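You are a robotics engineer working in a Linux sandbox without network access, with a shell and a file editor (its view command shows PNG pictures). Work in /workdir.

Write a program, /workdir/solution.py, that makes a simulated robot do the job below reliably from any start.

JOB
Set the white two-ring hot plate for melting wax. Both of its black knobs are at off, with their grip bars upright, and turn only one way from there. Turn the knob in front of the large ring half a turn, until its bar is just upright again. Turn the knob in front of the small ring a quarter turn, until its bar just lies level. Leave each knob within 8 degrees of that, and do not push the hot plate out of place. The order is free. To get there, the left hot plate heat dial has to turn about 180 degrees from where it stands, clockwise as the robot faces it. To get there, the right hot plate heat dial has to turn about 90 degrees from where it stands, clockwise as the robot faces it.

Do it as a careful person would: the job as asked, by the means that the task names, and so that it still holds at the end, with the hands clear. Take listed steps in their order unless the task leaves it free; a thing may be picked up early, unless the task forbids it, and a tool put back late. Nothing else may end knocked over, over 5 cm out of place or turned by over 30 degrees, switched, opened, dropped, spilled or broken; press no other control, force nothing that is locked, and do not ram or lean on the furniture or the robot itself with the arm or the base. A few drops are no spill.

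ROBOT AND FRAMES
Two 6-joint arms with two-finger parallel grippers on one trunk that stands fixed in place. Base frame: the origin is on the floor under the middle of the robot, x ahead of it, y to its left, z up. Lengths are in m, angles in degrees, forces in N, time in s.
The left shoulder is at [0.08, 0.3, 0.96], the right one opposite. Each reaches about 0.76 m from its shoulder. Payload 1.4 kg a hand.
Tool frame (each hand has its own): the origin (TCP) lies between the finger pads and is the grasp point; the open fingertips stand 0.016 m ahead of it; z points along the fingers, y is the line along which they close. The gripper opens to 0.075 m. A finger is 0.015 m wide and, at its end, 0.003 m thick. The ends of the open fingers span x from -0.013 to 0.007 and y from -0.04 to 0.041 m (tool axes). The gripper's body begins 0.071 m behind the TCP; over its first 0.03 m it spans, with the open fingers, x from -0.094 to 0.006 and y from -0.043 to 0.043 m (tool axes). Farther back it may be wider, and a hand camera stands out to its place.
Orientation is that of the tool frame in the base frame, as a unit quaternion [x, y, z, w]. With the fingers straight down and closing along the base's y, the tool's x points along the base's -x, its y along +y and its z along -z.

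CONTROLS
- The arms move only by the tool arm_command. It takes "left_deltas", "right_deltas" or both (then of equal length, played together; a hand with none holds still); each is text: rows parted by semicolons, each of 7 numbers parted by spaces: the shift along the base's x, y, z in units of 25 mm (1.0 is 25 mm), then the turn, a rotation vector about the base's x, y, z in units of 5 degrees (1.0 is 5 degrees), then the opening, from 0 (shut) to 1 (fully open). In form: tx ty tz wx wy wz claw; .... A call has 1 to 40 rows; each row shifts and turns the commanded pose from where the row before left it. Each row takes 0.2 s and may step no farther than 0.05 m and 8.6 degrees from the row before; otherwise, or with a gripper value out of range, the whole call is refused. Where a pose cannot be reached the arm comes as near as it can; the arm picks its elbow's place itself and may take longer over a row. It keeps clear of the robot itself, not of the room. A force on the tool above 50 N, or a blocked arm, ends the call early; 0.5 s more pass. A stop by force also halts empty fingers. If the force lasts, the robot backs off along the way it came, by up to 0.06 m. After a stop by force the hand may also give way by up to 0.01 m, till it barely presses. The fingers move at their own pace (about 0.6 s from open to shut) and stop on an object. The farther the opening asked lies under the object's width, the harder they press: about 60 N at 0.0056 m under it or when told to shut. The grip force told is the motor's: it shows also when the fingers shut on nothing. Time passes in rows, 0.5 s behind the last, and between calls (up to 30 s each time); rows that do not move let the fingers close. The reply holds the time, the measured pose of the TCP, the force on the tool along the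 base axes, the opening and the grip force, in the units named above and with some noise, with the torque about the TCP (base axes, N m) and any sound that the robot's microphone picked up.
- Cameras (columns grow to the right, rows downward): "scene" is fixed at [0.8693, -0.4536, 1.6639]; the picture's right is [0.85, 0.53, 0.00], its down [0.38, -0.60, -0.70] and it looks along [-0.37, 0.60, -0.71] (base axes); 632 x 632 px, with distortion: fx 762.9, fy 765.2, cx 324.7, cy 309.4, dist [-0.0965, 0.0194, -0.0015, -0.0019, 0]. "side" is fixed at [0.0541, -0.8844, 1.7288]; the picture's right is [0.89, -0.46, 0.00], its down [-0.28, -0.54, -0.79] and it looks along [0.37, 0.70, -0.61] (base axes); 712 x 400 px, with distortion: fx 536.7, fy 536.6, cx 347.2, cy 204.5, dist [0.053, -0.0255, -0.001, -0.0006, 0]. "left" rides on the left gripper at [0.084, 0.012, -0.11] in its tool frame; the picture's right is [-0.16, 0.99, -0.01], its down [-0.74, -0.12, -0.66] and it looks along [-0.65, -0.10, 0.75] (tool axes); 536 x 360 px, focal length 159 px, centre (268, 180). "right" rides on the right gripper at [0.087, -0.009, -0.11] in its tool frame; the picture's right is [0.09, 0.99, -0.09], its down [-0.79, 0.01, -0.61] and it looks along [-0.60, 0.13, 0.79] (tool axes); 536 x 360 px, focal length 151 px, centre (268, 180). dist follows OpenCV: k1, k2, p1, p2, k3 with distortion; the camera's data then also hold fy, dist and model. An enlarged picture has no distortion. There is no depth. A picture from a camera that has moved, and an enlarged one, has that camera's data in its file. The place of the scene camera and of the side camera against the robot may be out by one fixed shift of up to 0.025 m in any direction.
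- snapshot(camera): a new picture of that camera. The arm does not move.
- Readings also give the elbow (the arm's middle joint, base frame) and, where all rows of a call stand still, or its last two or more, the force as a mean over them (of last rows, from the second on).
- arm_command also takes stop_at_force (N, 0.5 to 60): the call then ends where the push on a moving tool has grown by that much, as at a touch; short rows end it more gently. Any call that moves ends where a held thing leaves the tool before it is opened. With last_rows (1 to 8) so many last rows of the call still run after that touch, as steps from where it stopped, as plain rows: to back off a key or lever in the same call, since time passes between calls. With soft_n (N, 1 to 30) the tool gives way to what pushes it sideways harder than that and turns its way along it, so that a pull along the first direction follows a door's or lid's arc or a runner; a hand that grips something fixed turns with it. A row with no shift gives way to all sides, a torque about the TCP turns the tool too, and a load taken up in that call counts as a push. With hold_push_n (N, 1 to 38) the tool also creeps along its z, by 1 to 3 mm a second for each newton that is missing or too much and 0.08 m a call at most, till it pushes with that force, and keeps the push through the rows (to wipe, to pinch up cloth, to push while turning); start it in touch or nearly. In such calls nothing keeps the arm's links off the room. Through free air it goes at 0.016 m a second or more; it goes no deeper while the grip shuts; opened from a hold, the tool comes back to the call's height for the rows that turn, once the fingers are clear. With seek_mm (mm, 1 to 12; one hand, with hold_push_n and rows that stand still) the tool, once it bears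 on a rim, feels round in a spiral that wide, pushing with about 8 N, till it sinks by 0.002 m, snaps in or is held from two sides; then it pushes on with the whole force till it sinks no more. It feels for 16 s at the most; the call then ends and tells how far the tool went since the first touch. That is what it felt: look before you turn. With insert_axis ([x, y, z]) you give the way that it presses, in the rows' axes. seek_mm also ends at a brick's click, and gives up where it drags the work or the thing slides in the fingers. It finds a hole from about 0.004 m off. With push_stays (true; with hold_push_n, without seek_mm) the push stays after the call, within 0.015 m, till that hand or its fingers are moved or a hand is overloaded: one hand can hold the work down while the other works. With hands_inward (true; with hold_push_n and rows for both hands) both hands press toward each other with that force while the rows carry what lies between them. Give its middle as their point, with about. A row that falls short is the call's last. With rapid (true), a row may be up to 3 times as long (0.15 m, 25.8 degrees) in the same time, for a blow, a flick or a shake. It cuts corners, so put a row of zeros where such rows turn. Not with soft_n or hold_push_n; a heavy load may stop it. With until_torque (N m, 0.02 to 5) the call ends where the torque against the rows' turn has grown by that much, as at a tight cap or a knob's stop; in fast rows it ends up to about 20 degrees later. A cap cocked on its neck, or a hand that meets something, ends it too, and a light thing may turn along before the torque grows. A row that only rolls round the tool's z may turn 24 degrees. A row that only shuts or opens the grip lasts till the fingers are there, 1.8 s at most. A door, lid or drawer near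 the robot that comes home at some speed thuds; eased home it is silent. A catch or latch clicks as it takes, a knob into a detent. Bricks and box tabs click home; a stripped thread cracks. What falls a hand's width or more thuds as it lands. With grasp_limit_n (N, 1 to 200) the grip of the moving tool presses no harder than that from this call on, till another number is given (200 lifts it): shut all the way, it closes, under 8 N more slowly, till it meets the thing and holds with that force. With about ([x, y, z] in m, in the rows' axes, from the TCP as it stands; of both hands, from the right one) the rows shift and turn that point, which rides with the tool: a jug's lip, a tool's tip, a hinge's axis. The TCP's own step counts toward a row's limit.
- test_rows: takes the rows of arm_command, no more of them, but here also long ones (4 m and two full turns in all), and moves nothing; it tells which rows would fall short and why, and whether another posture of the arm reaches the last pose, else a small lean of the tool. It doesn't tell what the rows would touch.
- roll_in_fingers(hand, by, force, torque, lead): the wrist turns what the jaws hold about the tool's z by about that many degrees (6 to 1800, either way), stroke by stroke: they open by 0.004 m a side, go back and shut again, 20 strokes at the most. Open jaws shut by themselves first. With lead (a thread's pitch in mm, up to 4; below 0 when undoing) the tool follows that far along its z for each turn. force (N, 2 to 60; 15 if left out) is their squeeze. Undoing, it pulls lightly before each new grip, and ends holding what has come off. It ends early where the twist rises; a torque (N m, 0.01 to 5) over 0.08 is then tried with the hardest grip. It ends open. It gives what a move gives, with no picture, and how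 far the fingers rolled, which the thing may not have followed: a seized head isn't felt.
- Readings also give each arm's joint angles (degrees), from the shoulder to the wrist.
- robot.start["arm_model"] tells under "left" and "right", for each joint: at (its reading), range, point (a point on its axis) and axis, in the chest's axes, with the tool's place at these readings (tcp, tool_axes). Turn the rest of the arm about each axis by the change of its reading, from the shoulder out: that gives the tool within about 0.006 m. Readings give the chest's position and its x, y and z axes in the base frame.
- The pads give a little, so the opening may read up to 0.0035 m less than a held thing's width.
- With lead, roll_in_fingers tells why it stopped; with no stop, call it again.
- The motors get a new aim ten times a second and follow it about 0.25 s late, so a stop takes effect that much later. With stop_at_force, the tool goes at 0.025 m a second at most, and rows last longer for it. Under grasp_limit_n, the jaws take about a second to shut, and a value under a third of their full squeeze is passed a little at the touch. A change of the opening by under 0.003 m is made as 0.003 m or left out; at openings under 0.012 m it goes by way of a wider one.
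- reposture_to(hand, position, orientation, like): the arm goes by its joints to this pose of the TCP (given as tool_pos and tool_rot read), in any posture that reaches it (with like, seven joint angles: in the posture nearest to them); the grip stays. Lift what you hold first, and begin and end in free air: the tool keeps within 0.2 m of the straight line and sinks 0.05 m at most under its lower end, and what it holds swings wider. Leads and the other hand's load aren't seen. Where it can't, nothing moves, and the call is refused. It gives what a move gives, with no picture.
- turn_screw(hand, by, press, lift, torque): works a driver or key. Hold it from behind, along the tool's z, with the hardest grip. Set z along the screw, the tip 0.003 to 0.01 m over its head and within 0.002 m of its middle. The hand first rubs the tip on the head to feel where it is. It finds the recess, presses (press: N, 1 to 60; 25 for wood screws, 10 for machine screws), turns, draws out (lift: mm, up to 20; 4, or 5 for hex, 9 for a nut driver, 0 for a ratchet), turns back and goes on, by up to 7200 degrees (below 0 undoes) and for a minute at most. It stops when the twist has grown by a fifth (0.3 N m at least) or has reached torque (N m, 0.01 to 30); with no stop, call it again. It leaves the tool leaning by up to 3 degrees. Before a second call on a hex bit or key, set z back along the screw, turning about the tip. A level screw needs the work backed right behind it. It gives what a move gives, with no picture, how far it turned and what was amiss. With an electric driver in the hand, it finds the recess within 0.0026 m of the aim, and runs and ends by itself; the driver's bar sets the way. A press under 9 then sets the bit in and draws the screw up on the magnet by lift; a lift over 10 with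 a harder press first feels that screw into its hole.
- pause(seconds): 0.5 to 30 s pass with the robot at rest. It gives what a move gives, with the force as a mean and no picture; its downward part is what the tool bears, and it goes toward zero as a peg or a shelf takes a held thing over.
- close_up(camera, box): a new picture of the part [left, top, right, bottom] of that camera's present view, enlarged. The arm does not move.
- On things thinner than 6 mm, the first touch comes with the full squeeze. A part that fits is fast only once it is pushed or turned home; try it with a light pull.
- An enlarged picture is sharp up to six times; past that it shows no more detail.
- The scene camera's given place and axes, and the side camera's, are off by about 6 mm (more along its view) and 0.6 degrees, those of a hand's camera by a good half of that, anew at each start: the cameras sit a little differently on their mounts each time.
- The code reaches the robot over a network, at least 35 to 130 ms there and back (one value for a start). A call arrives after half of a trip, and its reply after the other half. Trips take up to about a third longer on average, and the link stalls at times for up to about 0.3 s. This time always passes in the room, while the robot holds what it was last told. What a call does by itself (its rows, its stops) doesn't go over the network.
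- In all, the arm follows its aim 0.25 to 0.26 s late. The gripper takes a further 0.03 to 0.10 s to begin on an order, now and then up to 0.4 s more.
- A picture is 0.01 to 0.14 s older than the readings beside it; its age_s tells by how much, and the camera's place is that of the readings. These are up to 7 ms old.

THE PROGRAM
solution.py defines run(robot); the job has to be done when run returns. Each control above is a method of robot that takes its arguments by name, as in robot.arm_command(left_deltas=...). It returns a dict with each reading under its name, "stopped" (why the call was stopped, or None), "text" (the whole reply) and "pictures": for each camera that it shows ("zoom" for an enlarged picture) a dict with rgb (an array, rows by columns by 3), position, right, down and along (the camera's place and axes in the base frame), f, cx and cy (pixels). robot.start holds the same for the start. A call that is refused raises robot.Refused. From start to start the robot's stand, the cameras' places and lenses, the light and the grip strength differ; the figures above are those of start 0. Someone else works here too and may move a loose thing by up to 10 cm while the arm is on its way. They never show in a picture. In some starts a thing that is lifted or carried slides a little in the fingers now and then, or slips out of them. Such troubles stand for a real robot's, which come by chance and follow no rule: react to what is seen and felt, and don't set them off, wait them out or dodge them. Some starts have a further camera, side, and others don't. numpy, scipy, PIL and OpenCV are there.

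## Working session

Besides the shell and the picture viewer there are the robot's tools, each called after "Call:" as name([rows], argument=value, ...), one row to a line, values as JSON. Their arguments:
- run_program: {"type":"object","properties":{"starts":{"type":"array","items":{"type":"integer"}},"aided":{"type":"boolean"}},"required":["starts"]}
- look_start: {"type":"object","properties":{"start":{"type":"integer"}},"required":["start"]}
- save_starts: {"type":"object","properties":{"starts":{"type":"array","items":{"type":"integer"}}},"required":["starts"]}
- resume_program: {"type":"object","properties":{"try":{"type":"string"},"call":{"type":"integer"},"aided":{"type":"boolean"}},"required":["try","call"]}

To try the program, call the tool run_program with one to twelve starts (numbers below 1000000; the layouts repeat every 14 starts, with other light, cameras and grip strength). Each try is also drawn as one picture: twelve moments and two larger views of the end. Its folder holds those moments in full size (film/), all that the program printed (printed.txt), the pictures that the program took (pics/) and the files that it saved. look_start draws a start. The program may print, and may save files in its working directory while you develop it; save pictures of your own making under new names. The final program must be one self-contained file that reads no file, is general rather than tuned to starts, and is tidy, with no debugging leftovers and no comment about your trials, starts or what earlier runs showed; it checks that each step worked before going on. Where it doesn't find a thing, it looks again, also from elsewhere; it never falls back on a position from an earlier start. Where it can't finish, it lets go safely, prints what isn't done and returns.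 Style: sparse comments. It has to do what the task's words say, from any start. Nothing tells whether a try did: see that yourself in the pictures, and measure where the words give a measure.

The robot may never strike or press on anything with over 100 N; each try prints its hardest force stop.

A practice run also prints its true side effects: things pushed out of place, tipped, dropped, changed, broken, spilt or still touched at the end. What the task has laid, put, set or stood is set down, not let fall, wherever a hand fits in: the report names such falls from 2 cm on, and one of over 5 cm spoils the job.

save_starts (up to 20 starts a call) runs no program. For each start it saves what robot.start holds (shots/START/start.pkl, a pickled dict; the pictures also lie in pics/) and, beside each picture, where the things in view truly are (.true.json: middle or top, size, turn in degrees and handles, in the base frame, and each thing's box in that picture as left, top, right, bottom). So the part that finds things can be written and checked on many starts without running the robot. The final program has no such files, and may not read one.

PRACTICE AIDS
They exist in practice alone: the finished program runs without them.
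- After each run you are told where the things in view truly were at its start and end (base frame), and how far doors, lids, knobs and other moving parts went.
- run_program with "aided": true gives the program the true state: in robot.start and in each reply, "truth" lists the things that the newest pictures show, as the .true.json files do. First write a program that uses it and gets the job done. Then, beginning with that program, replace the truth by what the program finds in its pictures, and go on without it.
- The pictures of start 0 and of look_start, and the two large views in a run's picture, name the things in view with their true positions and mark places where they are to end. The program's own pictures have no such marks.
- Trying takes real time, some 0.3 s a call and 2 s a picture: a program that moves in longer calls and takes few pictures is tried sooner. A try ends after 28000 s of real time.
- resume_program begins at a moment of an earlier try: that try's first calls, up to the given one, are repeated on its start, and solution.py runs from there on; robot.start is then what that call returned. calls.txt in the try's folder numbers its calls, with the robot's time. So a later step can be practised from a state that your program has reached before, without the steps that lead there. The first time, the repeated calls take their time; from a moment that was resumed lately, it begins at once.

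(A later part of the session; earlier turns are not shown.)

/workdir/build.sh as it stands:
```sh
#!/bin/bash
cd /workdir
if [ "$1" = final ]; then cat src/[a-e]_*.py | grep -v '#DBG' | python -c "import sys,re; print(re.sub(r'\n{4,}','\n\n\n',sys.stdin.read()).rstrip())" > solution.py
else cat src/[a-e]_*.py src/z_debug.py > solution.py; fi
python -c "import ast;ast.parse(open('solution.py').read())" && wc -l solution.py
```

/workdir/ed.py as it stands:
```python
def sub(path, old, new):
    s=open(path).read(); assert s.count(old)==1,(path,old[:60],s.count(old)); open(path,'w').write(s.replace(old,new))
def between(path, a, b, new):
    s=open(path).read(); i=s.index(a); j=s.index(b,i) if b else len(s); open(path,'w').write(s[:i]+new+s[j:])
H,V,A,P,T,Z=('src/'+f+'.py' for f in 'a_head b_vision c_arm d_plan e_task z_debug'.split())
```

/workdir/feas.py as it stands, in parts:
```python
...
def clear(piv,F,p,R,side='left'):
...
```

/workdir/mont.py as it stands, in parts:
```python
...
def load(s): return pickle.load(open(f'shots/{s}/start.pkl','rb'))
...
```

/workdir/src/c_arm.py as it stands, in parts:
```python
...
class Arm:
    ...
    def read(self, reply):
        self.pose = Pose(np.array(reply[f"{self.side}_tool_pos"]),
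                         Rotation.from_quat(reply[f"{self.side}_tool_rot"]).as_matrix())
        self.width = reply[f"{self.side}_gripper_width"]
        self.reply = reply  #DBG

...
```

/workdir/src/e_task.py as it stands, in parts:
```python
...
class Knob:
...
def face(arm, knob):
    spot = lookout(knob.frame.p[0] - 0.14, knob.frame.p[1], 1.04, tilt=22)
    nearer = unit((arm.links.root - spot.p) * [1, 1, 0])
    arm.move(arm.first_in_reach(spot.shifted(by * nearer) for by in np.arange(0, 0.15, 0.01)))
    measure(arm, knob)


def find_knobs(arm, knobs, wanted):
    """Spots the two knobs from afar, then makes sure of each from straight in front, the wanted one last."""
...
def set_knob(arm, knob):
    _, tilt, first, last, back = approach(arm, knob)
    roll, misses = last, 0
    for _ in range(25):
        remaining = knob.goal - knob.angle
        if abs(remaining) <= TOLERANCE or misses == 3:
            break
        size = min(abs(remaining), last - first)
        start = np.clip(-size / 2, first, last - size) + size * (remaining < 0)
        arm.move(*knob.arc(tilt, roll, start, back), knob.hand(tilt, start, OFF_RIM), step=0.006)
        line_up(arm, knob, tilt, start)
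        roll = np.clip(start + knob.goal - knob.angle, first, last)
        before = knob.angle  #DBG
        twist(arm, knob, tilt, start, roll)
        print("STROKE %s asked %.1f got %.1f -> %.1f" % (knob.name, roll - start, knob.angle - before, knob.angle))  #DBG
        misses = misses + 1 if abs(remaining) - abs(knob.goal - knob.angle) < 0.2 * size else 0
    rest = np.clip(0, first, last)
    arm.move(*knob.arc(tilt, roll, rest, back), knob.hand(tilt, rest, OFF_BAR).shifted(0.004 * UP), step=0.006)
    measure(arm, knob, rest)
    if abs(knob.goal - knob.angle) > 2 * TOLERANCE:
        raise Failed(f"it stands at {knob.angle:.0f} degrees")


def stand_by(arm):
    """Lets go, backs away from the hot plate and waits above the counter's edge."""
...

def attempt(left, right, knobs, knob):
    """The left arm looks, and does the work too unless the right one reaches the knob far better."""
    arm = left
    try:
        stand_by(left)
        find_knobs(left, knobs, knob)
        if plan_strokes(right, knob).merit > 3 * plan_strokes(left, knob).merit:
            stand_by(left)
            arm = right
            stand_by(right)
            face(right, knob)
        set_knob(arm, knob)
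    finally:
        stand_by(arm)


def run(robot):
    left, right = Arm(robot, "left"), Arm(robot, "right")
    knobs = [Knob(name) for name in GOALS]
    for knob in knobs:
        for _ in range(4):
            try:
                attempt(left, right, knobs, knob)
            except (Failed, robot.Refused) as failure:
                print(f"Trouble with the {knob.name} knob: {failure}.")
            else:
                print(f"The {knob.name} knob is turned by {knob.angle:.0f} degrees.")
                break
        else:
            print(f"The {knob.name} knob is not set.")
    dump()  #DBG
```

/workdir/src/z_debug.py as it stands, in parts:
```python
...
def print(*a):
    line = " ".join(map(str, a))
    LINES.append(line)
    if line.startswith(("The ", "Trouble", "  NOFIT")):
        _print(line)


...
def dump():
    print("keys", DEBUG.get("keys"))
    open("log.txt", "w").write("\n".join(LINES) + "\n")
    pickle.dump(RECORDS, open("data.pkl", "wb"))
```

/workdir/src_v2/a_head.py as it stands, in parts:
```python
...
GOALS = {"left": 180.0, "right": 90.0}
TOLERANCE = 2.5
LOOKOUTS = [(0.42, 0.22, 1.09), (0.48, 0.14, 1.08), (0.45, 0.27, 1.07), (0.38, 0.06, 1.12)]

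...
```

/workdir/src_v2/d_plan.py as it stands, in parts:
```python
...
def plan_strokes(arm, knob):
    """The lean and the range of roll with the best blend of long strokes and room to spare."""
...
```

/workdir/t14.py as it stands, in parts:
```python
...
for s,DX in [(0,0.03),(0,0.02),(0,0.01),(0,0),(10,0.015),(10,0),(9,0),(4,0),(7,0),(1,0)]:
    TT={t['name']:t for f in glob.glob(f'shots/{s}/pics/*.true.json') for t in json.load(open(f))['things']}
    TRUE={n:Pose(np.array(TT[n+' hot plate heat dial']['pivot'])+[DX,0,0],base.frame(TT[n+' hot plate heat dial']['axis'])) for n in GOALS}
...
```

View /workdir/runs/016_start98/film.png

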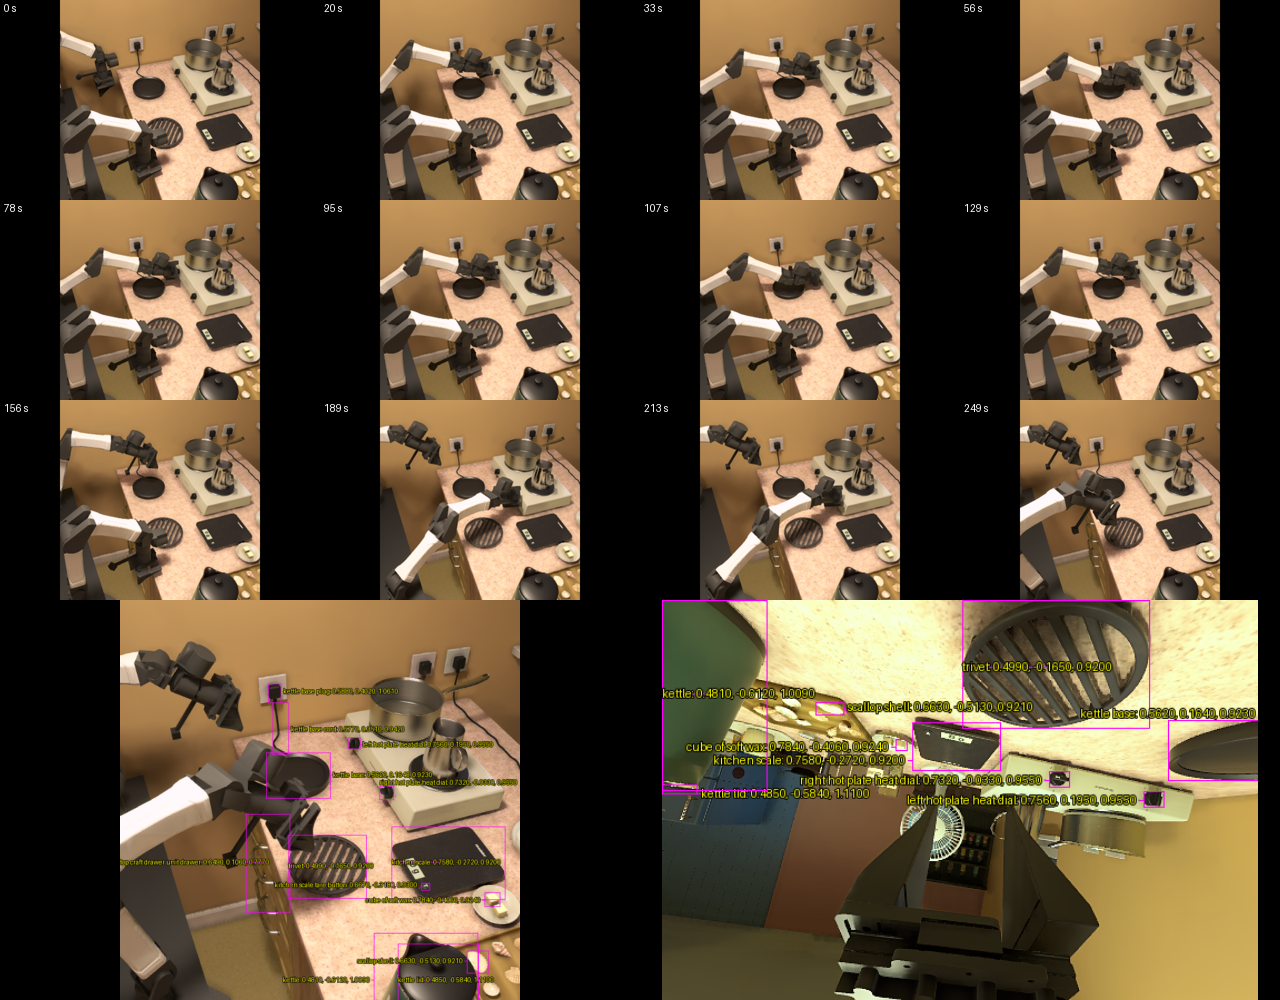

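Call:
run_program(starts=[101,102,105,106,109,111], aided=true)

```text
start 101: the program ran to its end; ended at 154 s after 95 calls; force stops 0; side effects: none; picture: runs/017_start101/film.png
truly, at the start (base frame, m): left hot plate heat dial middle [0.632, 0.309, 0.96], turned to 210.0 degrees (shut 210.0, open 0.0); right hot plate heat dial middle [0.642, 0.079, 0.96], turned to 210.0 degrees (shut 210.0, open 0.0); kettle base middle [0.446, 0.249, 0.928], turned -88.0 degrees; kettle base cord middle [0.434, 0.436, 0.948]; kettle base plug middle [0.436, 0.489, 1.067], turned 2.0 degrees; kettle middle [0.48, -0.53, 1.015], turned -88.0 degrees; kettle lid middle [0.48, -0.502, 1.115], turned to -0.0 degrees (shut 0.0, open 82.0); top craft drawer unit drawer middle [0.54, 0.205, 0.783], slid to 0.0 (shut 0.0, open 0.475); trivet middle [0.422, -0.074, 0.926], turned -65.0 degrees; cockle shell middle [0.636, -0.472, 0.928], turned -72.0 degrees; whelk shell middle [0.639, -0.518, 0.93], turned 67.0 degrees; scallop shell middle [0.641, -0.409, 0.926], turned -83.0 degrees; kitchen scale tare button middle [0.595, -0.235, 0.936], slid to -0.0 (shut 0.0, open 0.002); scallop shell middle [0.656, -0.57, 0.926], turned -132.0 degrees
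truly, at the end (base frame, m): left hot plate heat dial middle [0.632, 0.309, 0.96], turned to 30.7 degrees (shut 210.0, open 0.0); right hot plate heat dial middle [0.642, 0.079, 0.96], turned to 120.3 degrees (shut 210.0, open 0.0); kettle base middle [0.446, 0.249, 0.928], turned -88.0 degrees; kettle middle [0.48, -0.53, 1.015], turned -88.0 degrees; kettle base cord middle [0.434, 0.436, 0.948]; kettle lid middle [0.48, -0.502, 1.115], turned to -0.0 degrees (shut 0.0, open 82.0); kettle base plug middle [0.436, 0.489, 1.067], turned 2.0 degrees; top craft drawer unit drawer middle [0.54, 0.205, 0.783], slid to 0.0 (shut 0.0, open 0.475); trivet middle [0.422, -0.074, 0.926], turned -65.0 degrees; hot plate middle [0.778, 0.2, 0.959], turned -88.0 degrees; wax pouring pitcher middle [0.79, 0.065, 1.065], turned -88.0 degrees; melting pan middle [0.861, 0.319, 1.058], turned 2.0 degrees; cockle shell middle [0.636, -0.472, 0.928], turned -72.0 degrees; scallop shell middle [0.641, -0.409, 0.926], turned -83.0 degrees; kitchen scale tare button middle [0.595, -0.235, 0.936], slid to -0.0 (shut 0.0, open 0.002)
truly, parts that move: left hot plate heat dial turns from 210 (shut) to 0 (open) degrees: 210 at the start, 30.7 to 210 on the way, 30.7 at the end; right hot plate heat dial turns from 210 (shut) to 0 (open) degrees: 210 at the start, 120.3 to 210 on the way, 120.3 at the end; kettle lid turns from 0 (shut) to 82 (open) degrees: -0 at the start, -0 to -0 on the way, -0 at the end; top craft drawer unit drawer slides from 0 (shut) to 475 (open) mm: 0 at the start, 0 to 0 on the way, 0 at the end; kitchen scale tare button slides from 0 (shut) to 2 (open) mm: -0 at the start, -0 to -0 on the way, -0 at the end; second craft drawer unit drawer slides from 0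 (shut) to 475 (open) mm: 0 at the start, 0 to 0 on the way, 0 at the end; desk fan speed dial turns from 0 (shut) to 120 (open) degrees: 0 at the start, 0 to 0 on the way, 0 at the end
The left knob is turned by 179 degrees.
The right knob is turned by 90 degrees.

start 102: the program ran to its end; ended at 188 s after 117 calls; force stops 0; side effects: none; picture: runs/017_start102/film.png
truly, at the start (base frame, m): left hot plate heat dial middle [0.671, 0.209, 0.956], turned to 210.0 degrees (shut 210.0, open 0.0); right hot plate heat dial middle [0.646, -0.02, 0.956], turned to 210.0 degrees (shut 210.0, open 0.0); kettle switch middle [0.295, -0.611, 0.935], turned to -0.0 degrees (shut 0.0, open 14.0); kettle lid middle [0.397, -0.569, 1.112], turned to -0.0 degrees (shut 0.0, open 82.0); kettle middle [0.394, -0.597, 1.011], turned -96.0 degrees; kettle base cord middle [0.494, 0.365, 0.944]; kettle base plug middle [0.505, 0.416, 1.063], turned -6.0 degrees; kettle base middle [0.478, 0.178, 0.925], turned -96.0 degrees; scallop shell middle [0.577, -0.495, 0.923], turned -92.0 degrees; trivet middle [0.436, -0.044, 0.922], turned -75.0 degrees; kitchen scale tare button middle [0.581, -0.304, 0.932], slid to -0.0 (shut 0.0, open 0.002); top craft drawer unit drawer middle [0.565, 0.12, 0.779], slid to 0.0 (shut 0.0, open 0.475); whelk shell middle [0.635, -0.498, 0.929], turned -57.0 degrees; wooden shell tray middle [0.621, -0.59, 0.922], turned -96.0 degrees
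truly, at the end (base frame, m): left hot plate heat dial middle [0.671, 0.209, 0.956], turned to 30.3 degrees (shut 210.0, open 0.0); right hot plate heat dial middle [0.646, -0.02, 0.956], turned to 121.4 degrees (shut 210.0, open 0.0); kettle switch middle [0.295, -0.611, 0.935], turned to -0.0 degrees (shut 0.0, open 14.0); kettle base middle [0.478, 0.178, 0.925], turned -96.0 degrees; kettle lid middle [0.397, -0.569, 1.112], turned to -0.0 degrees (shut 0.0, open 82.0); kettle middle [0.394, -0.597, 1.011], turned -96.0 degrees; kettle base plug middle [0.505, 0.416, 1.063], turned -6.0 degrees; kettle base cord middle [0.494, 0.365, 0.944]; trivet middle [0.436, -0.044, 0.922], turned -75.0 degrees; scallop shell middle [0.577, -0.495, 0.923], turned -92.0 degrees; top craft drawer unit drawer middle [0.565, 0.12, 0.779], slid to 0.0 (shut 0.0, open 0.475); kitchen scale tare button middle [0.581, -0.304, 0.932], slid to -0.0 (shut 0.0, open 0.002); wooden shell tray middle [0.621, -0.59, 0.922], turned -96.0 degrees; melting pan middle [0.899, 0.184, 1.055], turned -6.0 degrees; hot plate middle [0.799, 0.079, 0.956], turned -96.0 degrees
truly, parts that move: left hot plate heat dial turns from 210 (shut) to 0 (open) degrees: 210 at the start, 30.3 to 210 on the way, 30.3 at the end; right hot plate heat dial turns from 210 (shut) to 0 (open) degrees: 210 at the start, 121.4 to 210 on the way, 121.4 at the end; kettle switch turns from 0 (shut) to 14 (open) degrees: -0 at the start, -0 to -0 on the way, -0 at the end; kettle lid turns from 0 (shut) to 82 (open) degrees: -0 at the start, -0 to -0 on the way, -0 at the end; kitchen scale tare button slides from 0 (shut) to 2 (open) mm: -0 at the start, -0 to -0 on the way, -0 at the end; top craft drawer unit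 drawer slides from 0 (shut) to 475 (open) mm: 0 at the start, 0 to 0 on the way, 0 at the end; second craft drawer unit drawer slides from 0 (shut) to 475 (open) mm: 0 at the start, 0 to 0 on the way, 0 at the end; desk fan speed dial turns from 0 (shut) to 120 (open) degrees: 0 at the start, 0 to 0 on the way, 0 at the end
The left knob is turned by 180 degrees.
The right knob is turned by 89 degrees.

start 105: the program ran to its end; ended at 157 s after 95 calls; force stops 0; side effects: none; picture: runs/017_start105/film.png
truly, at the start (base frame, m): left hot plate heat dial middle [0.617, 0.28, 0.945], turned to 210.0 degrees (shut 210.0, open 0.0); right hot plate heat dial middle [0.617, 0.05, 0.945], turned to 210.0 degrees (shut 210.0, open 0.0); kettle switch middle [0.333, -0.576, 0.924], turned to -0.0 degrees (shut 0.0, open 14.0); kettle base middle [0.428, 0.228, 0.914], turned -90.0 degrees; kettle base cord middle [0.423, 0.416, 0.933]; kettle base plug middle [0.428, 0.468, 1.052], turned 0.0 degrees; kettle lid middle [0.43, -0.523, 1.101], turned to -0.0 degrees (shut 0.0, open 82.0); kettle middle [0.43, -0.551, 1.0], turned -90.0 degrees; top craft drawer unit drawer middle [0.521, 0.18, 0.768], slid to 0.0 (shut 0.0, open 0.475); cockle shell middle [0.589, -0.497, 0.913], turned -74.0 degrees; scallop shell middle [0.597, -0.429, 0.912], turned -86.0 degrees; trivet middle [0.4, -0.066, 0.911], turned -113.0 degrees; kitchen scale tare button middle [0.583, -0.24, 0.921], slid to -0.0 (shut 0.0, open 0.002); whelk shell middle [0.659, -0.426, 0.918], turned -51.0 degrees; scallop shell middle [0.658, -0.483, 0.911], turned 153.0 degrees; wooden shell tray middle [0.655, -0.52, 0.911], turned -90.0 degrees
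truly, at the end (base frame, m): left hot plate heat dial middle [0.617, 0.28, 0.945], turned to 30.0 degrees (shut 210.0, open 0.0); right hot plate heat dial middle [0.617, 0.05, 0.945], turned to 121.7 degrees (shut 210.0, open 0.0); kettle switch middle [0.333, -0.576, 0.924], turned to -0.0 degrees (shut 0.0, open 14.0); kettle base middle [0.428, 0.228, 0.914], turned -90.0 degrees; kettle lid middle [0.43, -0.523, 1.101], turned to -0.0 degrees (shut 0.0, open 82.0); kettle middle [0.43, -0.551, 1.0], turned -90.0 degrees; kettle base plug middle [0.428, 0.468, 1.052], turned 0.0 degrees; kettle base cord middle [0.423, 0.416, 0.933]; trivet middle [0.4, -0.066, 0.911], turned -113.0 degrees; top craft drawer unit drawer middle [0.521, 0.18, 0.768], slid to 0.0 (shut 0.0, open 0.475); cockle shell middle [0.589, -0.497, 0.913], turned -74.0 degrees; hot plate middle [0.758, 0.166, 0.945], turned -90.0 degrees; scallop shell middle [0.597, -0.429, 0.912], turned -86.0 degrees; melting pan middle [0.846, 0.281, 1.044], turned 0.0 degrees; wax pouring pitcher middle [0.764, 0.03, 1.05], turned -90.0 degrees; kitchen scale tare button middle [0.583, -0.24, 0.921], slid to -0.0 (shut 0.0, open 0.002)
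truly, parts that move: left hot plate heat dial turns from 210 (shut) to 0 (open) degrees: 210 at the start, 30 to 210 on the way, 30 at the end; right hot plate heat dial turns from 210 (shut) to 0 (open) degrees: 210 at the start, 121.7 to 210 on the way, 121.7 at the end; kettle switch turns from 0 (shut) to 14 (open) degrees: -0 at the start, -0 to -0 on the way, -0 at the end; kettle lid turns from 0 (shut) to 82 (open) degrees: -0 at the start, -0 to -0 on the way, -0 at the end; top craft drawer unit drawer slides from 0 (shut) to 475 (open) mm: 0 at the start, 0 to 0 on the way, 0 at the end; kitchen scale tare button slides from 0 (shut) to 2 (open) mm: -0 at the start, -0 to -0 on the way, -0 at the end; second craft drawer unit drawer slides from 0 (shut) to 475 (open) mm: 0 at the start, 0 to 0 on the way, 0 at the end; desk fan speed dial turns from 0 (shut) to 120 (open) degrees: 0 at the start, 0 to 0 on the way, 0 at the end
The left knob is turned by 180 degrees.
The right knob is turned by 88 degrees.

start 106: the program ran to its end; ended at 156 s after 95 calls; force stops 0; side effects: none; picture: runs/017_start106/film.png
truly, at the start (base frame, m): left hot plate heat dial middle [0.653, 0.25, 0.962], turned to 210.0 degrees (shut 210.0, open 0.0); right hot plate heat dial middle [0.643, 0.021, 0.962], turned to 210.0 degrees (shut 210.0, open 0.0); kettle switch middle [0.331, -0.592, 0.94], turned to -0.0 degrees (shut 0.0, open 14.0); kettle base cord middle [0.466, 0.394, 0.949]; kettle base middle [0.463, 0.207, 0.93], turned -93.0 degrees; kettle base plug middle [0.473, 0.446, 1.068], turned -3.0 degrees; kettle middle [0.429, -0.572, 1.016], turned -93.0 degrees; kettle lid middle [0.43, -0.544, 1.117], turned to -0.0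 degrees (shut 0.0, open 82.0); trivet middle [0.456, -0.008, 0.927], turned -89.0 degrees; scallop shell middle [0.6, -0.459, 0.928], turned -88.0 degrees; top craft drawer unit drawer middle [0.552, 0.155, 0.784], slid to 0.0 (shut 0.0, open 0.475); kitchen scale tare button middle [0.596, -0.268, 0.937], slid to -0.0 (shut 0.0, open 0.002); whelk shell middle [0.663, -0.459, 0.933], turned -53.0 degrees; scallop shell middle [0.66, -0.515, 0.927], turned 150.0 degrees; cockle shell middle [0.649, -0.573, 0.931], turned -139.0 degrees; wooden shell tray middle [0.655, -0.551, 0.927], turned -93.0 degrees
truly, at the end (base frame, m): left hot plate heat dial middle [0.653, 0.25, 0.962], turned to 30.4 degrees (shut 210.0, open 0.0); right hot plate heat dial middle [0.643, 0.021, 0.962], turned to 120.5 degrees (shut 210.0, open 0.0); kettle base middle [0.463, 0.207, 0.93], turned -93.0 degrees; kettle switch middle [0.331, -0.592, 0.94], turned to -0.0 degrees (shut 0.0, open 14.0); kettle middle [0.429, -0.572, 1.016], turned -93.0 degrees; kettle base plug middle [0.473, 0.446, 1.068], turned -3.0 degrees; kettle lid middle [0.43, -0.544, 1.117], turned to -0.0 degrees (shut 0.0, open 82.0); kettle base cord middle [0.466, 0.394, 0.949]; trivet middle [0.456, -0.008, 0.927], turned -89.0 degrees; top craft drawer unit drawer middle [0.552, 0.155, 0.784], slid to 0.0 (shut 0.0, open 0.475); hot plate middle [0.789, 0.129, 0.961], turned -93.0 degrees; melting pan middle [0.882, 0.24, 1.06], turned -3.0 degrees; kitchen scale tare button middle [0.596, -0.268, 0.937], slid to -0.0 (shut 0.0, open 0.002); wax pouring pitcher middle [0.789, -0.007, 1.067], turned -93.0 degrees; whelk shell middle [0.663, -0.459, 0.933], turned -53.0 degrees; scallop shell middle [0.66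, -0.515, 0.927], turned 150.0 degrees
truly, parts that move: left hot plate heat dial turns from 210 (shut) to 0 (open) degrees: 210 at the start, 30.4 to 210 on the way, 30.4 at the end; right hot plate heat dial turns from 210 (shut) to 0 (open) degrees: 210 at the start, 120.5 to 210 on the way, 120.5 at the end; kettle switch turns from 0 (shut) to 14 (open) degrees: -0 at the start, -0 to -0 on the way, -0 at the end; kettle lid turns from 0 (shut) to 82 (open) degrees: -0 at the start, -0 to -0 on the way, -0 at the end; top craft drawer unit drawer slides from 0 (shut) to 475 (open) mm: 0 at the start, 0 to 0 on the way, 0 at the end; kitchen scale tare button slides from 0 (shut) to 2 (open) mm: -0 at the start, -0 to -0 on the way, -0 at the end; second craft drawer unit drawer slides from 0 (shut) to 475 (open) mm: 0 at the start, 0 to 0 on the way, 0 at the end; desk fan speed dial turns from 0 (shut) to 120 (open) degrees: 0 at the start, 0 to 0 on the way, 0 at the end
The left knob is turned by 180 degrees.
The right knob is turned by 90 degrees.

start 109: the program ran to its end; ended at 159 s after 95 calls; force stops 0; side effects: none; picture: runs/017_start109/film.png
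truly, at the start (base frame, m): left hot plate heat dial middle [0.644, 0.262, 0.954], turned to 210.0 degrees (shut 210.0, open 0.0); right hot plate heat dial middle [0.632, 0.032, 0.954], turned to 210.0 degrees (shut 210.0, open 0.0); kettle switch middle [0.317, -0.578, 0.933], turned to -0.0 degrees (shut 0.0, open 14.0); kettle base middle [0.453, 0.219, 0.922], turned -93.0 degrees; kettle lid middle [0.416, -0.531, 1.11], turned to -0.0 degrees (shut 0.0, open 82.0); kettle base cord middle [0.457, 0.407, 0.942]; kettle middle [0.414, -0.559, 1.009], turned -93.0 degrees; kettle base plug middle [0.465, 0.459, 1.061], turned -3.0 degrees; cockle shell middle [0.577, -0.516, 0.922], turned -77.0 degrees; trivet middle [0.43, -0.021, 0.92], turned -140.0 degrees; scallop shell middle [0.588, -0.45, 0.921], turned -89.0 degrees; whelk shell middle [0.575, -0.563, 0.924], turned 62.0 degrees; top craft drawer unit drawer middle [0.542, 0.167, 0.777], slid to 0.0 (shut 0.0, open 0.475); scallop shell middle [0.587, -0.618, 0.921], turned -137.0 degrees; kitchen scale tare button middle [0.583, -0.256, 0.93], slid to -0.0 (shut 0.0, open 0.002); whelk shell middle [0.649, -0.45, 0.926], turned -54.0 degrees
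truly, at the end (base frame, m): left hot plate heat dial middle [0.644, 0.262, 0.954], turned to 29.8 degrees (shut 210.0, open 0.0); right hot plate heat dial middle [0.632, 0.032, 0.954], turned to 121.4 degrees (shut 210.0, open 0.0); kettle switch middle [0.317, -0.578, 0.933], turned to -0.0 degrees (shut 0.0, open 14.0); kettle base middle [0.453, 0.219, 0.922], turned -93.0 degrees; kettle lid middle [0.416, -0.531, 1.11], turned to -0.0 degrees (shut 0.0, open 82.0); kettle middle [0.414, -0.559, 1.009], turned -93.0 degrees; kettle base plug middle [0.465, 0.459, 1.061], turned -3.0 degrees; kettle base cord middle [0.457, 0.407, 0.942]; trivet middle [0.43, -0.021, 0.92], turned -140.0 degrees; top craft drawer unit drawer middle [0.542, 0.167, 0.777], slid to 0.0 (shut 0.0, open 0.475); cockle shell middle [0.577, -0.516, 0.922], turned -77.0 degrees; scallop shell middle [0.588, -0.45, 0.921], turned -89.0 degrees; whelk shell middle [0.575, -0.563, 0.924], turned 62.0 degrees; hot plate middle [0.779, 0.14, 0.953], turned -93.0 degrees; scallop shell middle [0.587, -0.618, 0.921], turned -137.0 degrees; melting pan middle [0.873, 0.25, 1.052], turned -3.0 degrees
truly, parts that move: left hot plate heat dial turns from 210 (shut) to 0 (open) degrees: 210 at the start, 29.8 to 210 on the way, 29.8 at the end; right hot plate heat dial turns from 210 (shut) to 0 (open) degrees: 210 at the start, 121.4 to 210 on the way, 121.4 at the end; kettle switch turns from 0 (shut) to 14 (open) degrees: -0 at the start, -0 to -0 on the way, -0 at the end; kettle lid turns from 0 (shut) to 82 (open) degrees: -0 at the start, -0 to -0 on the way, -0 at the end; top craft drawer unit drawer slides from 0 (shut) to 475 (open) mm: 0 at the start, 0 to 0 on the way, 0 at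 the end; kitchen scale tare button slides from 0 (shut) to 2 (open) mm: -0 at the start, -0 to -0 on the way, -0 at the end; second craft drawer unit drawer slides from 0 (shut) to 475 (open) mm: 0 at the start, 0 to 0 on the way, 0 at the end
The left knob is turned by 180 degrees.
The right knob is turned by 89 degrees.

start 111: the program ran to its end; ended at 172 s after 105 calls; force stops 0; side effects: none; picture: runs/017_start111/film.png
truly, at the start (base frame, m): left hot plate heat dial middle [0.682, 0.227, 0.945], turned to 210.0 degrees (shut 210.0, open 0.0); right hot plate heat dial middle [0.663, -0.002, 0.945], turned to 210.0 degrees (shut 210.0, open 0.0); kettle switch middle [0.329, -0.603, 0.924], turned to -0.0 degrees (shut 0.0, open 14.0); kettle lid middle [0.429, -0.559, 1.1], turned to -0.0 degrees (shut 0.0, open 82.0); kettle base cord middle [0.5, 0.378, 0.933]; kettle middle [0.427, -0.586, 1.0], turned -95.0 degrees; kettle base plug middle [0.509, 0.43, 1.052], turned -5.0 degrees; kettle base middle [0.49, 0.19, 0.913], turned -95.0 degrees; cockle shell middle [0.59, -0.546, 0.912], turned -79.0 degrees; scallop shell middle [0.604, -0.481, 0.911], turned -91.0 degrees; whelk shell middle [0.587, -0.596, 0.915], turned 60.0 degrees; trivet middle [0.444, -0.059, 0.911], turned -45.0 degrees; top craft drawer unit drawer middle [0.578, 0.135, 0.767], slid to 0.0 (shut 0.0, open 0.475); kitchen scale tare button middle [0.605, -0.289, 0.921], slid to -0.0 (shut 0.0, open 0.002); scallop shell middle [0.598, -0.652, 0.911], turned -139.0 degrees; whelk shell middle [0.665, -0.484, 0.917], turned -55.0 degrees
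truly, at the end (base frame, m): left hot plate heat dial middle [0.682, 0.227, 0.945], turned to 27.5 degrees (shut 210.0, open 0.0); right hot plate heat dial middle [0.663, -0.002, 0.945], turned to 120.6 degrees (shut 210.0, open 0.0); kettle base middle [0.49, 0.19, 0.913], turned -95.0 degrees; kettle switch middle [0.329, -0.603, 0.924], turned to -0.0 degrees (shut 0.0, open 14.0); kettle base plug middle [0.509, 0.43, 1.052], turned -5.0 degrees; kettle lid middle [0.429, -0.559, 1.1], turned to -0.0 degrees (shut 0.0, open 82.0); kettle base cord middle [0.5, 0.378, 0.933]; kettle middle [0.427, -0.586, 1.0], turned -95.0 degrees; trivet middle [0.444, -0.059, 0.911], turned -45.0 degrees; top craft drawer unit drawer middle [0.578, 0.135, 0.767], slid to 0.0 (shut 0.0, open 0.475); cockle shell middle [0.59, -0.546, 0.912], turned -79.0 degrees; scallop shell middle [0.604, -0.481, 0.911], turned -91.0 degrees; whelk shell middle [0.587, -0.596, 0.915], turned 60.0 degrees; kitchen scale tare button middle [0.605, -0.289, 0.921], slid to -0.0 (shut 0.0, open 0.002); scallop shell middle [0.598, -0.652, 0.911], turned -139.0 degrees; hot plate middle [0.813, 0.101, 0.944], turned -95.0 degrees
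truly, parts that move: left hot plate heat dial turns from 210 (shut) to 0 (open) degrees: 210 at the start, 27.5 to 210 on the way, 27.5 at the end; right hot plate heat dial turns from 210 (shut) to 0 (open) degrees: 210 at the start, 120.6 to 210 on the way, 120.6 at the end; kettle switch turns from 0 (shut) to 14 (open) degrees: -0 at the start, -0 to -0 on the way, -0 at the end; kettle lid turns from 0 (shut) to 82 (open) degrees: -0 at the start, -0 to -0 on the way, -0 at the end; top craft drawer unit drawer slides from 0 (shut) to 475 (open) mm: 0 at the start, 0 to 0 on the way, 0 at the end; kitchen scale tare button slides from 0 (shut) to 2 (open) mm: -0 at the start, -0 to -0 on the way, -0 at the end; second craft drawer unit drawer slides from 0 (shut) to 475 (open) mm: 0 at the start, 0 to 0 on the way, 0 at the end; desk fan speed dial turns from 0 (shut) to 120 (open) degrees: 0 at the start, 0 to 0 on the way, 0 at the end
The left knob is turned by 183 degrees.
The right knob is turned by 90 degrees.
```

```bash
cd /workdir && cat > stats.py <<'E'
import sys,glob,re,pickle,numpy as np
for d in sorted(sum((glob.glob(f'runs/{a}*/') for a in sys.argv[1:]),[])):
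    L=open(d+'log.txt').read().splitlines()
    F=[np.linalg.norm(eval(re.search(r' F (\[[^\]]*\])',l).group(1))) for l in L if ' F [' in l]
    W=[float(re.search(r' w ([\d.]+)',l).group(1)) for l in L if 'fingers t' in l]; W=[w for w in W if w<.042]
    R=pickle.load(open(d+'data.pkl','rb'))
    E=[e['fit'][1]-(210-e['truth']['now']) for e in R if e['fit'] and e['truth'] and e['roll'] is not None] or [0]
    Z=[float(re.search(r'pinch \[(.*?)\]',l).group(1).split()[2]) for l in L if 'SEEN' in l]
    print(d[5:-1],'Fmax %.0f w %.1f-%.1f angerr %.1f..%.1f minz %.1f'%(max(F),min(W)*1e3,max(W)*1e3,min(E),max(E),min(Z)),'reach',sum('reach' in l for l in L),'nofit',sum('NOFIT' in l for l in L),'mountfail',sum('mount False' in l for l in L),'looks',sum(l.startswith('look') for l in L))
    print('   ',' '.join('%s%.0f/%.0f'%(l.split()[1][0],float(l.split()[3]),float(l.split()[5])) for l in L if 'STROKE' in l), [re.findall(r'=(-?\d+)[,]',l) for l in L if l.startswith('plan')][2::3])
E
python stats.py 016 017; grep -h reach runs/017*/log.txt | head
```

```text
016_start84 Fmax 18 w 32.5-33.1 angerr -1.3..3.1 minz 4.5 reach 0 nofit 0 mountfail 0 looks 2
    l30/24 l30/25 l30/25 l30/26 l30/26 l30/25 l12/10 r30/30 r30/30 r29/28 [['19', '50', '80'], ['30', '50', '80']]
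016_start98 Fmax 16 w 32.3-33.5 angerr -2.0..1.5 minz 3.5 reach 0 nofit 0 mountfail 0 looks 2
    l30/25 l30/25 l30/28 l30/27 l30/25 l30/28 l11/10 r30/30 r30/31 r30/29 [['20', '50', '80'], ['30', '50', '80']]
017_start101 Fmax 10 w 32.6-33.3 angerr -2.8..1.7 minz 4.2 reach 0 nofit 0 mountfail 0 looks 2
    l65/68 l65/68 l40/38 r65/70 r19/18 [['34', '-25', '40'], ['31', '-60', '5']]
017_start102 Fmax 12 w 33.0-33.0 angerr -1.4..1.1 minz 3.6 reach 0 nofit 0 mountfail 0 looks 2
    l65/70 l65/69 l40/39 r30/30 r30/29 r30/28 r2/1 [['34', '-25', '40'], ['30', '-60', '-30']]
017_start105 Fmax 10 w 32.9-33.1 angerr -1.1..0.5 minz 3.4 reach 0 nofit 0 mountfail 0 looks 2
    l65/70 l65/69 l40/40 r65/71 r19/17 [['34', '-25', '40'], ['32', '-60', '5']]
017_start106 Fmax 11 w 32.8-33.2 angerr -1.5..0.7 minz 4.9 reach 0 nofit 0 mountfail 0 looks 2
    l65/69 l65/70 l40/40 r50/50 r41/41 [['34', '-25', '40'], ['30', '-60', '-10']]
017_start109 Fmax 15 w 32.7-33.0 angerr -1.0..0.8 minz 4.8 reach 0 nofit 0 mountfail 0 looks 2
    l65/70 l65/69 l40/40 r60/61 r29/29 [['34', '-25', '40'], ['30', '-60', '0']]
017_start111 Fmax 12 w 32.9-33.3 angerr -1.0..1.1 minz 4.2 reach 0 nofit 0 mountfail 0 looks 2
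    l65/69 l65/70 l40/43 r40/39 r40/32 r19/19 [['34', '-25', '40'], ['30', '-60', '-20']]
```

```bash
cd /workdir && python - <<'E'
from ed import *
sub(H,'TOLERANCE = 2.5\n','AIM_WITHIN, ACCEPT_WITHIN = 2.5, 4.0\n')
sub(T,'abs(remaining) <= TOLERANCE','abs(remaining) <= AIM_WITHIN')
sub(T,'> 2 * TOLERANCE','> ACCEPT_WITHIN')
between(T,'def attempt(',None,'''def attempt(left, right, knobs, knob):
    """The left arm looks, and does the work too unless the right one reaches the knob far better."""
    arm = left
    try:
        stand_by(left)
        find_knobs(left, knobs, knob)
        if plan_strokes(right, knob).merit > 3 * plan_strokes(left, knob).merit:
            stand_by(left)
            arm = right
            stand_by(right)
            face(right, knob)
        set_knob(arm, knob)
    finally:
        for _ in range(3):
            with suppress(Failed):
                stand_by(arm)
                break
        else:
            print(f"The {arm.side} hand could not be drawn clear.")


def run(robot):
    left, right = Arm(robot, "left"), Arm(robot, "right")
    knobs = [Knob(name) for name in GOALS]
    for knob in knobs:
        for _ in range(4):
            try:
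                attempt(left, right, knobs, knob)
            except (Failed, robot.Refused, ValueError) as failure:
                print(f"Trouble with the {knob.name} knob: {failure}.")
            else:
                print(f"The {knob.name} knob is turned by {knob.angle:.0f} degrees.")
                break
        else:
            print(f"The {knob.name} knob is not set.")
    dump()  #DBG
''')
import json,glob,pickle
for s in sorted(glob.glob('shots/*'),key=lambda x:int(x[6:])):
    TT={t['name']:t for f in glob.glob(s+'/pics/*.true.json') for t in json.load(open(f))['things']}
    print(s[6:],[round(TT[n]['centre'][1],2) for n in('melting pan','wax pouring pitcher') if n in TT],TT.get('hot plate',{}).get('size'),end='; ')
print(); print(pickle.load(open('shots/3/start.pkl','rb'))['text'][:300])
E
./build.sh
```

```text
0 [] None; 1 [] None; 2 [0.31, 0.06] [0.46, 0.271, 0.085]; 3 [] None; 4 [] None; 5 [] None; 6 [] None; 7 [] None; 8 [] None; 9 [] None; 10 [] None; 11 [] None; 12 [] None; 13 [] None; 14 [] None; 15 [] None; 16 [0.31, 0.06] [0.46, 0.271, 0.085]; 17 [] None; 18 [] None; 19 [] None; 
clock: 0.0
left_tool_pos: [0.3061, 0.2981, 1.0333]
left_tool_rot: [0.005, 1.0, -0.003, 0.002]
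left_wrist_force: [-0.6, -0.3, 0.1]
left_torque: [0.01, -0.05, -0.04]
left_gripper_width: 0.075
left_gripper_force: 0.1
left_joint angles: [0.3, 4.8, 0.0, 87.4, 87.5, 89.7, -0.3]
left_elbow: [0.1021, 0.2999
770 solution.py
```

Call:
run_program(starts=[1009,1010,1013,1014,1017,1018,1020,1022,1032,1036,1045,1050], aided=true)

```text
start 1009: the program ran to its end; ended at 161 s after 95 calls; force stops 0; side effects: none; picture: runs/018_start1009/film.png
truly, at the start (base frame, m): left hot plate heat dial middle [0.649, 0.398, 0.961], turned to 210.0 degrees (shut 210.0, open 0.0); right hot plate heat dial middle [0.667, 0.168, 0.961], turned to 210.0 degrees (shut 210.0, open 0.0); kettle switch middle [0.431, -0.477, 0.94], turned to -0.0 degrees (shut 0.0, open 14.0); kettle base cord middle [0.446, 0.518, 0.949]; kettle base plug middle [0.447, 0.571, 1.068], turned 4.0 degrees; kettle middle [0.525, -0.446, 1.016], turned -86.0 degrees; kettle base middle [0.465, 0.331, 0.929], turned -86.0 degrees; kettle lid middle [0.524, -0.418, 1.116], turned to -0.0 degrees (shut 0.0, open 82.0); kitchen scale tare button middle [0.616, -0.143, 0.937], slid to -0.0 (shut 0.0, open 0.002); scallop shell middle [0.682, -0.32, 0.928], turned -82.0 degrees; cockle shell middle [0.679, -0.381, 0.929], turned -70.0 degrees; whelk shell middle [0.683, -0.428, 0.931], turned 69.0 degrees; left glassware cupboard door middle [0.399, -0.187, 0.499], turned to 0.0 degrees (shut 0.0, open 94.0); trivet middle [0.448, 0.102, 0.927], turned -49.0 degrees; scallop shell middle [0.703, -0.478, 0.927], turned -130.0 degrees; whelk shell middle [0.745, -0.313, 0.933], turned -46.0 degrees
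truly, at the end (base frame, m): left hot plate heat dial middle [0.649, 0.398, 0.961], turned to 30.0 degrees (shut 210.0, open 0.0); right hot plate heat dial middle [0.667, 0.168, 0.961], turned to 119.9 degrees (shut 210.0, open 0.0); trivet middle [0.448, 0.102, 0.927], turned -49.0 degrees; kettle base middle [0.465, 0.331, 0.929], turned -86.0 degrees; kettle switch middle [0.431, -0.477, 0.94], turned to -0.0 degrees (shut 0.0, open 14.0); kettle middle [0.525, -0.446, 1.016], turned -86.0 degrees; kettle base cord middle [0.446, 0.518, 0.949]; kettle lid middle [0.524, -0.418, 1.116], turned to -0.0 degrees (shut 0.0, open 82.0); top craft drawer unit drawer middle [0.561, 0.291, 0.784], slid to 0.0 (shut 0.0, open 0.475); kettle base plug middle [0.447, 0.571, 1.068], turned 4.0 degrees; kitchen scale tare button middle [0.616, -0.143, 0.937], slid to -0.0 (shut 0.0, open 0.002); scallop shell middle [0.682, -0.32, 0.928], turned -82.0 degrees; cockle shell middle [0.679, -0.381, 0.929], turned -70.0 degrees; wax pouring pitcher middle [0.815, 0.159, 1.066], turned -86.0 degrees; whelk shell middle [0.683, -0.428, 0.931], turned 69.0 degrees; hot plate middle [0.799, 0.294, 0.96], turned -86.0 degrees
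truly, parts that move: left hot plate heat dial turns from 210 (shut) to 0 (open) degrees: 210 at the start, 30 to 210 on the way, 30 at the end; right hot plate heat dial turns from 210 (shut) to 0 (open) degrees: 210 at the start, 119.9 to 210 on the way, 119.9 at the end; kettle switch turns from 0 (shut) to 14 (open) degrees: -0 at the start, -0 to -0 on the way, -0 at the end; kettle lid turns from 0 (shut) to 82 (open) degrees: -0 at the start, -0 to -0 on the way, -0 at the end; kitchen scale tare button slides from 0 (shut) to 2 (open) mm: -0 at the start, -0 to -0 on the way, -0 at the end; left glassware cupboard door turns from 0 (shut) to 94 (open) degrees: 0 at the start, 0 to 0 on the way, 0 at the end; top craft drawer unit drawer slides from 0 (shut) to 475 (open) mm: 0 at the start, 0 to 0 on the way, 0 at the end; second craft drawer unit drawer slides from 0 (shut) to 475 (open) mm: 0 at the start, 0 to 0 on the way, 0 at the end
The left knob is turned by 180 degrees.
The right knob is turned by 89 degrees.

start 1010: the program ran to its end; ended at 160 s after 95 calls; force stops 0; side effects: none; picture: runs/018_start1010/film.png
truly, at the start (base frame, m): left hot plate heat dial middle [0.635, 0.296, 0.951], turned to 210.0 degrees (shut 210.0, open 0.0); right hot plate heat dial middle [0.651, 0.066, 0.951], turned to 210.0 degrees (shut 210.0, open 0.0); kettle base middle [0.451, 0.232, 0.919], turned -86.0 degrees; kettle base cord middle [0.434, 0.418, 0.939]; kettle base plug middle [0.435, 0.471, 1.058], turned 4.0 degrees; kettle switch middle [0.408, -0.577, 0.93], turned to -0.0 degrees (shut 0.0, open 14.0); kettle middle [0.503, -0.546, 1.006], turned -86.0 degrees; top craft drawer unit drawer middle [0.546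, 0.19, 0.773], slid to 0.0 (shut 0.0, open 0.475); melting pan middle [0.864, 0.311, 1.049], turned 4.0 degrees; hot plate middle [0.784, 0.191, 0.95], turned -86.0 degrees; trivet middle [0.496, -0.038, 0.917], turned -58.0 degrees; wax pouring pitcher middle [0.798, 0.056, 1.056], turned -86.0 degrees; kitchen scale tare button middle [0.66, -0.215, 0.927], slid to -0.0 (shut 0.0, open 0.002); left glassware cupboard door middle [0.379, -0.286, 0.489], turned to 0.0 degrees (shut 0.0, open 94.0); whelk shell middle [0.724, -0.411, 0.923], turned -47.0 degrees; second craft drawer unit drawer middle [0.546, 0.19, 0.622], slid to 0.0 (shut 0.0, open 0.475)
truly, at the end (base frame, m): left hot plate heat dial middle [0.635, 0.296, 0.951], turned to 31.0 degrees (shut 210.0, open 0.0); right hot plate heat dial middle [0.651, 0.066, 0.951], turned to 121.3 degrees (shut 210.0, open 0.0); kettle base middle [0.451, 0.232, 0.919], turned -86.0 degrees; kettle switch middle [0.408, -0.577, 0.93], turned to -0.0 degrees (shut 0.0, open 14.0); kettle base plug middle [0.435, 0.471, 1.058], turned 4.0 degrees; kettle base cord middle [0.434, 0.418, 0.939]; kettle middle [0.503, -0.546, 1.006], turned -86.0 degrees; trivet middle [0.496, -0.038, 0.917], turned -58.0 degrees; top craft drawer unit drawer middle [0.546, 0.19, 0.773], slid to 0.0 (shut 0.0, open 0.475); scallop shell middle [0.662, -0.418, 0.917], turned -82.0 degrees; cockle shell middle [0.659, -0.484, 0.918], turned -70.0 degrees; hot plate middle [0.784, 0.191, 0.95], turned -86.0 degrees; whelk shell middle [0.663, -0.531, 0.921], turned 68.0 degrees; melting pan middle [0.864, 0.311, 1.049], turned 4.0 degrees; kitchen scale tare button middle [0.66, -0.215, 0.927], slid to -0.0 (shut 0.0, open 0.002);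 wax pouring pitcher middle [0.798, 0.056, 1.056], turned -86.0 degrees
truly, parts that move: left hot plate heat dial turns from 210 (shut) to 0 (open) degrees: 210 at the start, 31 to 210 on the way, 31 at the end; right hot plate heat dial turns from 210 (shut) to 0 (open) degrees: 210 at the start, 121.3 to 210 on the way, 121.3 at the end; kettle switch turns from 0 (shut) to 14 (open) degrees: -0 at the start, -0 to -0 on the way, -0 at the end; top craft drawer unit drawer slides from 0 (shut) to 475 (open) mm: 0 at the start, 0 to 0 on the way, 0 at the end; kitchen scale tare button slides from 0 (shut) to 2 (open) mm: -0 at the start, -0 to -0 on the way, -0 at the end; left glassware cupboard door turns from 0 (shut) to 94 (open) degrees: 0 at the start, 0 to 0 on the way, 0 at the end; second craft drawer unit drawer slides from 0 (shut) to 475 (open) mm: 0 at the start, 0 to 0 on the way, 0 at the end; desk fan speed dial turns from 0 (shut) to 120 (open) degrees: 0 at the start, 0 to 0 on the way, 0 at the end
The left knob is turned by 179 degrees.
The right knob is turned by 89 degrees.

start 1013: the program ran to its end; ended at 162 s after 95 calls; force stops 0; side effects: none; picture: runs/018_start1013/film.png
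truly, at the start (base frame, m): left hot plate heat dial middle [0.658, 0.24, 0.949], turned to 210.0 degrees (shut 210.0, open 0.0); right hot plate heat dial middle [0.65, 0.01, 0.949], turned to 210.0 degrees (shut 210.0, open 0.0); kettle switch middle [0.343, -0.605, 0.928], turned to -0.0 degrees (shut 0.0, open 14.0); kettle base cord middle [0.469, 0.382, 0.937]; kettle base plug middle [0.476, 0.435, 1.056], turned -2.0 degrees; kettle base middle [0.467, 0.195, 0.917], turned -92.0 degrees; kettle lid middle [0.442, -0.556, 1.105], turned to -0.0 degrees (shut 0.0, open 82.0); kettle middle [0.44, -0.584, 1.004], turned -92.0 degrees; trivet middle [0.427, -0.04, 0.915], turned -131.0 degrees; top craft drawer unit drawer middle [0.558, 0.144, 0.772], slid to 0.0 (shut 0.0, open 0.475); kitchen scale tare button middle [0.605, -0.278, 0.925], slid to -0.0 (shut 0.0, open 0.002)
truly, at the end (base frame, m): left hot plate heat dial middle [0.658, 0.24, 0.949], turned to 30.0 degrees (shut 210.0, open 0.0); right hot plate heat dial middle [0.65, 0.01, 0.949], turned to 120.6 degrees (shut 210.0, open 0.0); kettle base middle [0.467, 0.195, 0.917], turned -92.0 degrees; kettle switch middle [0.343, -0.605, 0.928], turned to -0.0 degrees (shut 0.0, open 14.0); kettle base plug middle [0.476, 0.435, 1.056], turned -2.0 degrees; kettle base cord middle [0.469, 0.382, 0.937]; kettle lid middle [0.442, -0.556, 1.105], turned to -0.0 degrees (shut 0.0, open 82.0); kettle middle [0.44, -0.584, 1.004], turned -92.0 degrees; trivet middle [0.427, -0.04, 0.915], turned -131.0 degrees; top craft drawer unit drawer middle [0.558, 0.144, 0.772], slid to 0.0 (shut 0.0, open 0.475); melting pan middle [0.887, 0.232, 1.047], turned -2.0 degrees; hot plate middle [0.795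, 0.12, 0.948], turned -92.0 degrees; kitchen scale tare button middle [0.605, -0.278, 0.925], slid to -0.0 (shut 0.0, open 0.002); wax pouring pitcher middle [0.795, -0.016, 1.054], turned -92.0 degrees
truly, parts that move: left hot plate heat dial turns from 210 (shut) to 0 (open) degrees: 210 at the start, 30 to 210 on the way, 30 at the end; right hot plate heat dial turns from 210 (shut) to 0 (open) degrees: 210 at the start, 120.6 to 210 on the way, 120.6 at the end; kettle switch turns from 0 (shut) to 14 (open) degrees: -0 at the start, -0 to -0 on the way, -0 at the end; kettle lid turns from 0 (shut) to 82 (open) degrees: -0 at the start, -0 to -0 on the way, -0 at the end; top craft drawer unit drawer slides from 0 (shut) to 475 (open) mm: 0 at the start, 0 to 0 on the way, 0 at the end; kitchen scale tare button slides from 0 (shut) to 2 (open) mm: -0 at the start, -0 to -0 on the way, -0 at the end; second craft drawer unit drawer slides from 0 (shut) to 475 (open) mm: 0 at the start, 0 to 0 on the way, 0 at the end; desk fan speed dial turns from 0 (shut) to 120 (open) degrees: 0 at the start, 0 to 0 on the way, 0 at the end
The left knob is turned by 181 degrees.
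The right knob is turned by 89 degrees.

start 1014: the program ran to its end; ended at 157 s after 95 calls; force stops 0; side effects: none; picture: runs/018_start1014/film.png
truly, at the start (base frame, m): left hot plate heat dial middle [0.653, 0.402, 0.95], turned to 210.0 degrees (shut 210.0, open 0.0); right hot plate heat dial middle [0.674, 0.173, 0.95], turned to 210.0 degrees (shut 210.0, open 0.0); kettle switch middle [0.449, -0.476, 0.929], turned to -0.0 degrees (shut 0.0, open 14.0); kettle base plug middle [0.448, 0.572, 1.057], turned 5.0 degrees; kettle base cord middle [0.448, 0.519, 0.938]; kettle base middle [0.47, 0.333, 0.918], turned -85.0 degrees; kettle middle [0.543, -0.443, 1.005], turned -85.0 degrees; trivet middle [0.465, 0.016, 0.916], turned -139.0 degrees; scallop shell middle [0.697, -0.306, 0.916], turned -81.0 degrees; cockle shell middle [0.695, -0.374, 0.917], turned -69.0 degrees; kitchen scale tare button middle [0.667, -0.119, 0.926], slid to -0.0 (shut 0.0, open 0.002); left glassware cupboard door middle [0.412, -0.186, 0.488], turned to 0.0 degrees (shut 0.0, open 94.0); top craft drawer unit drawer middle [0.566, 0.294, 0.773], slid to 0.0 (shut 0.0, open 0.475)
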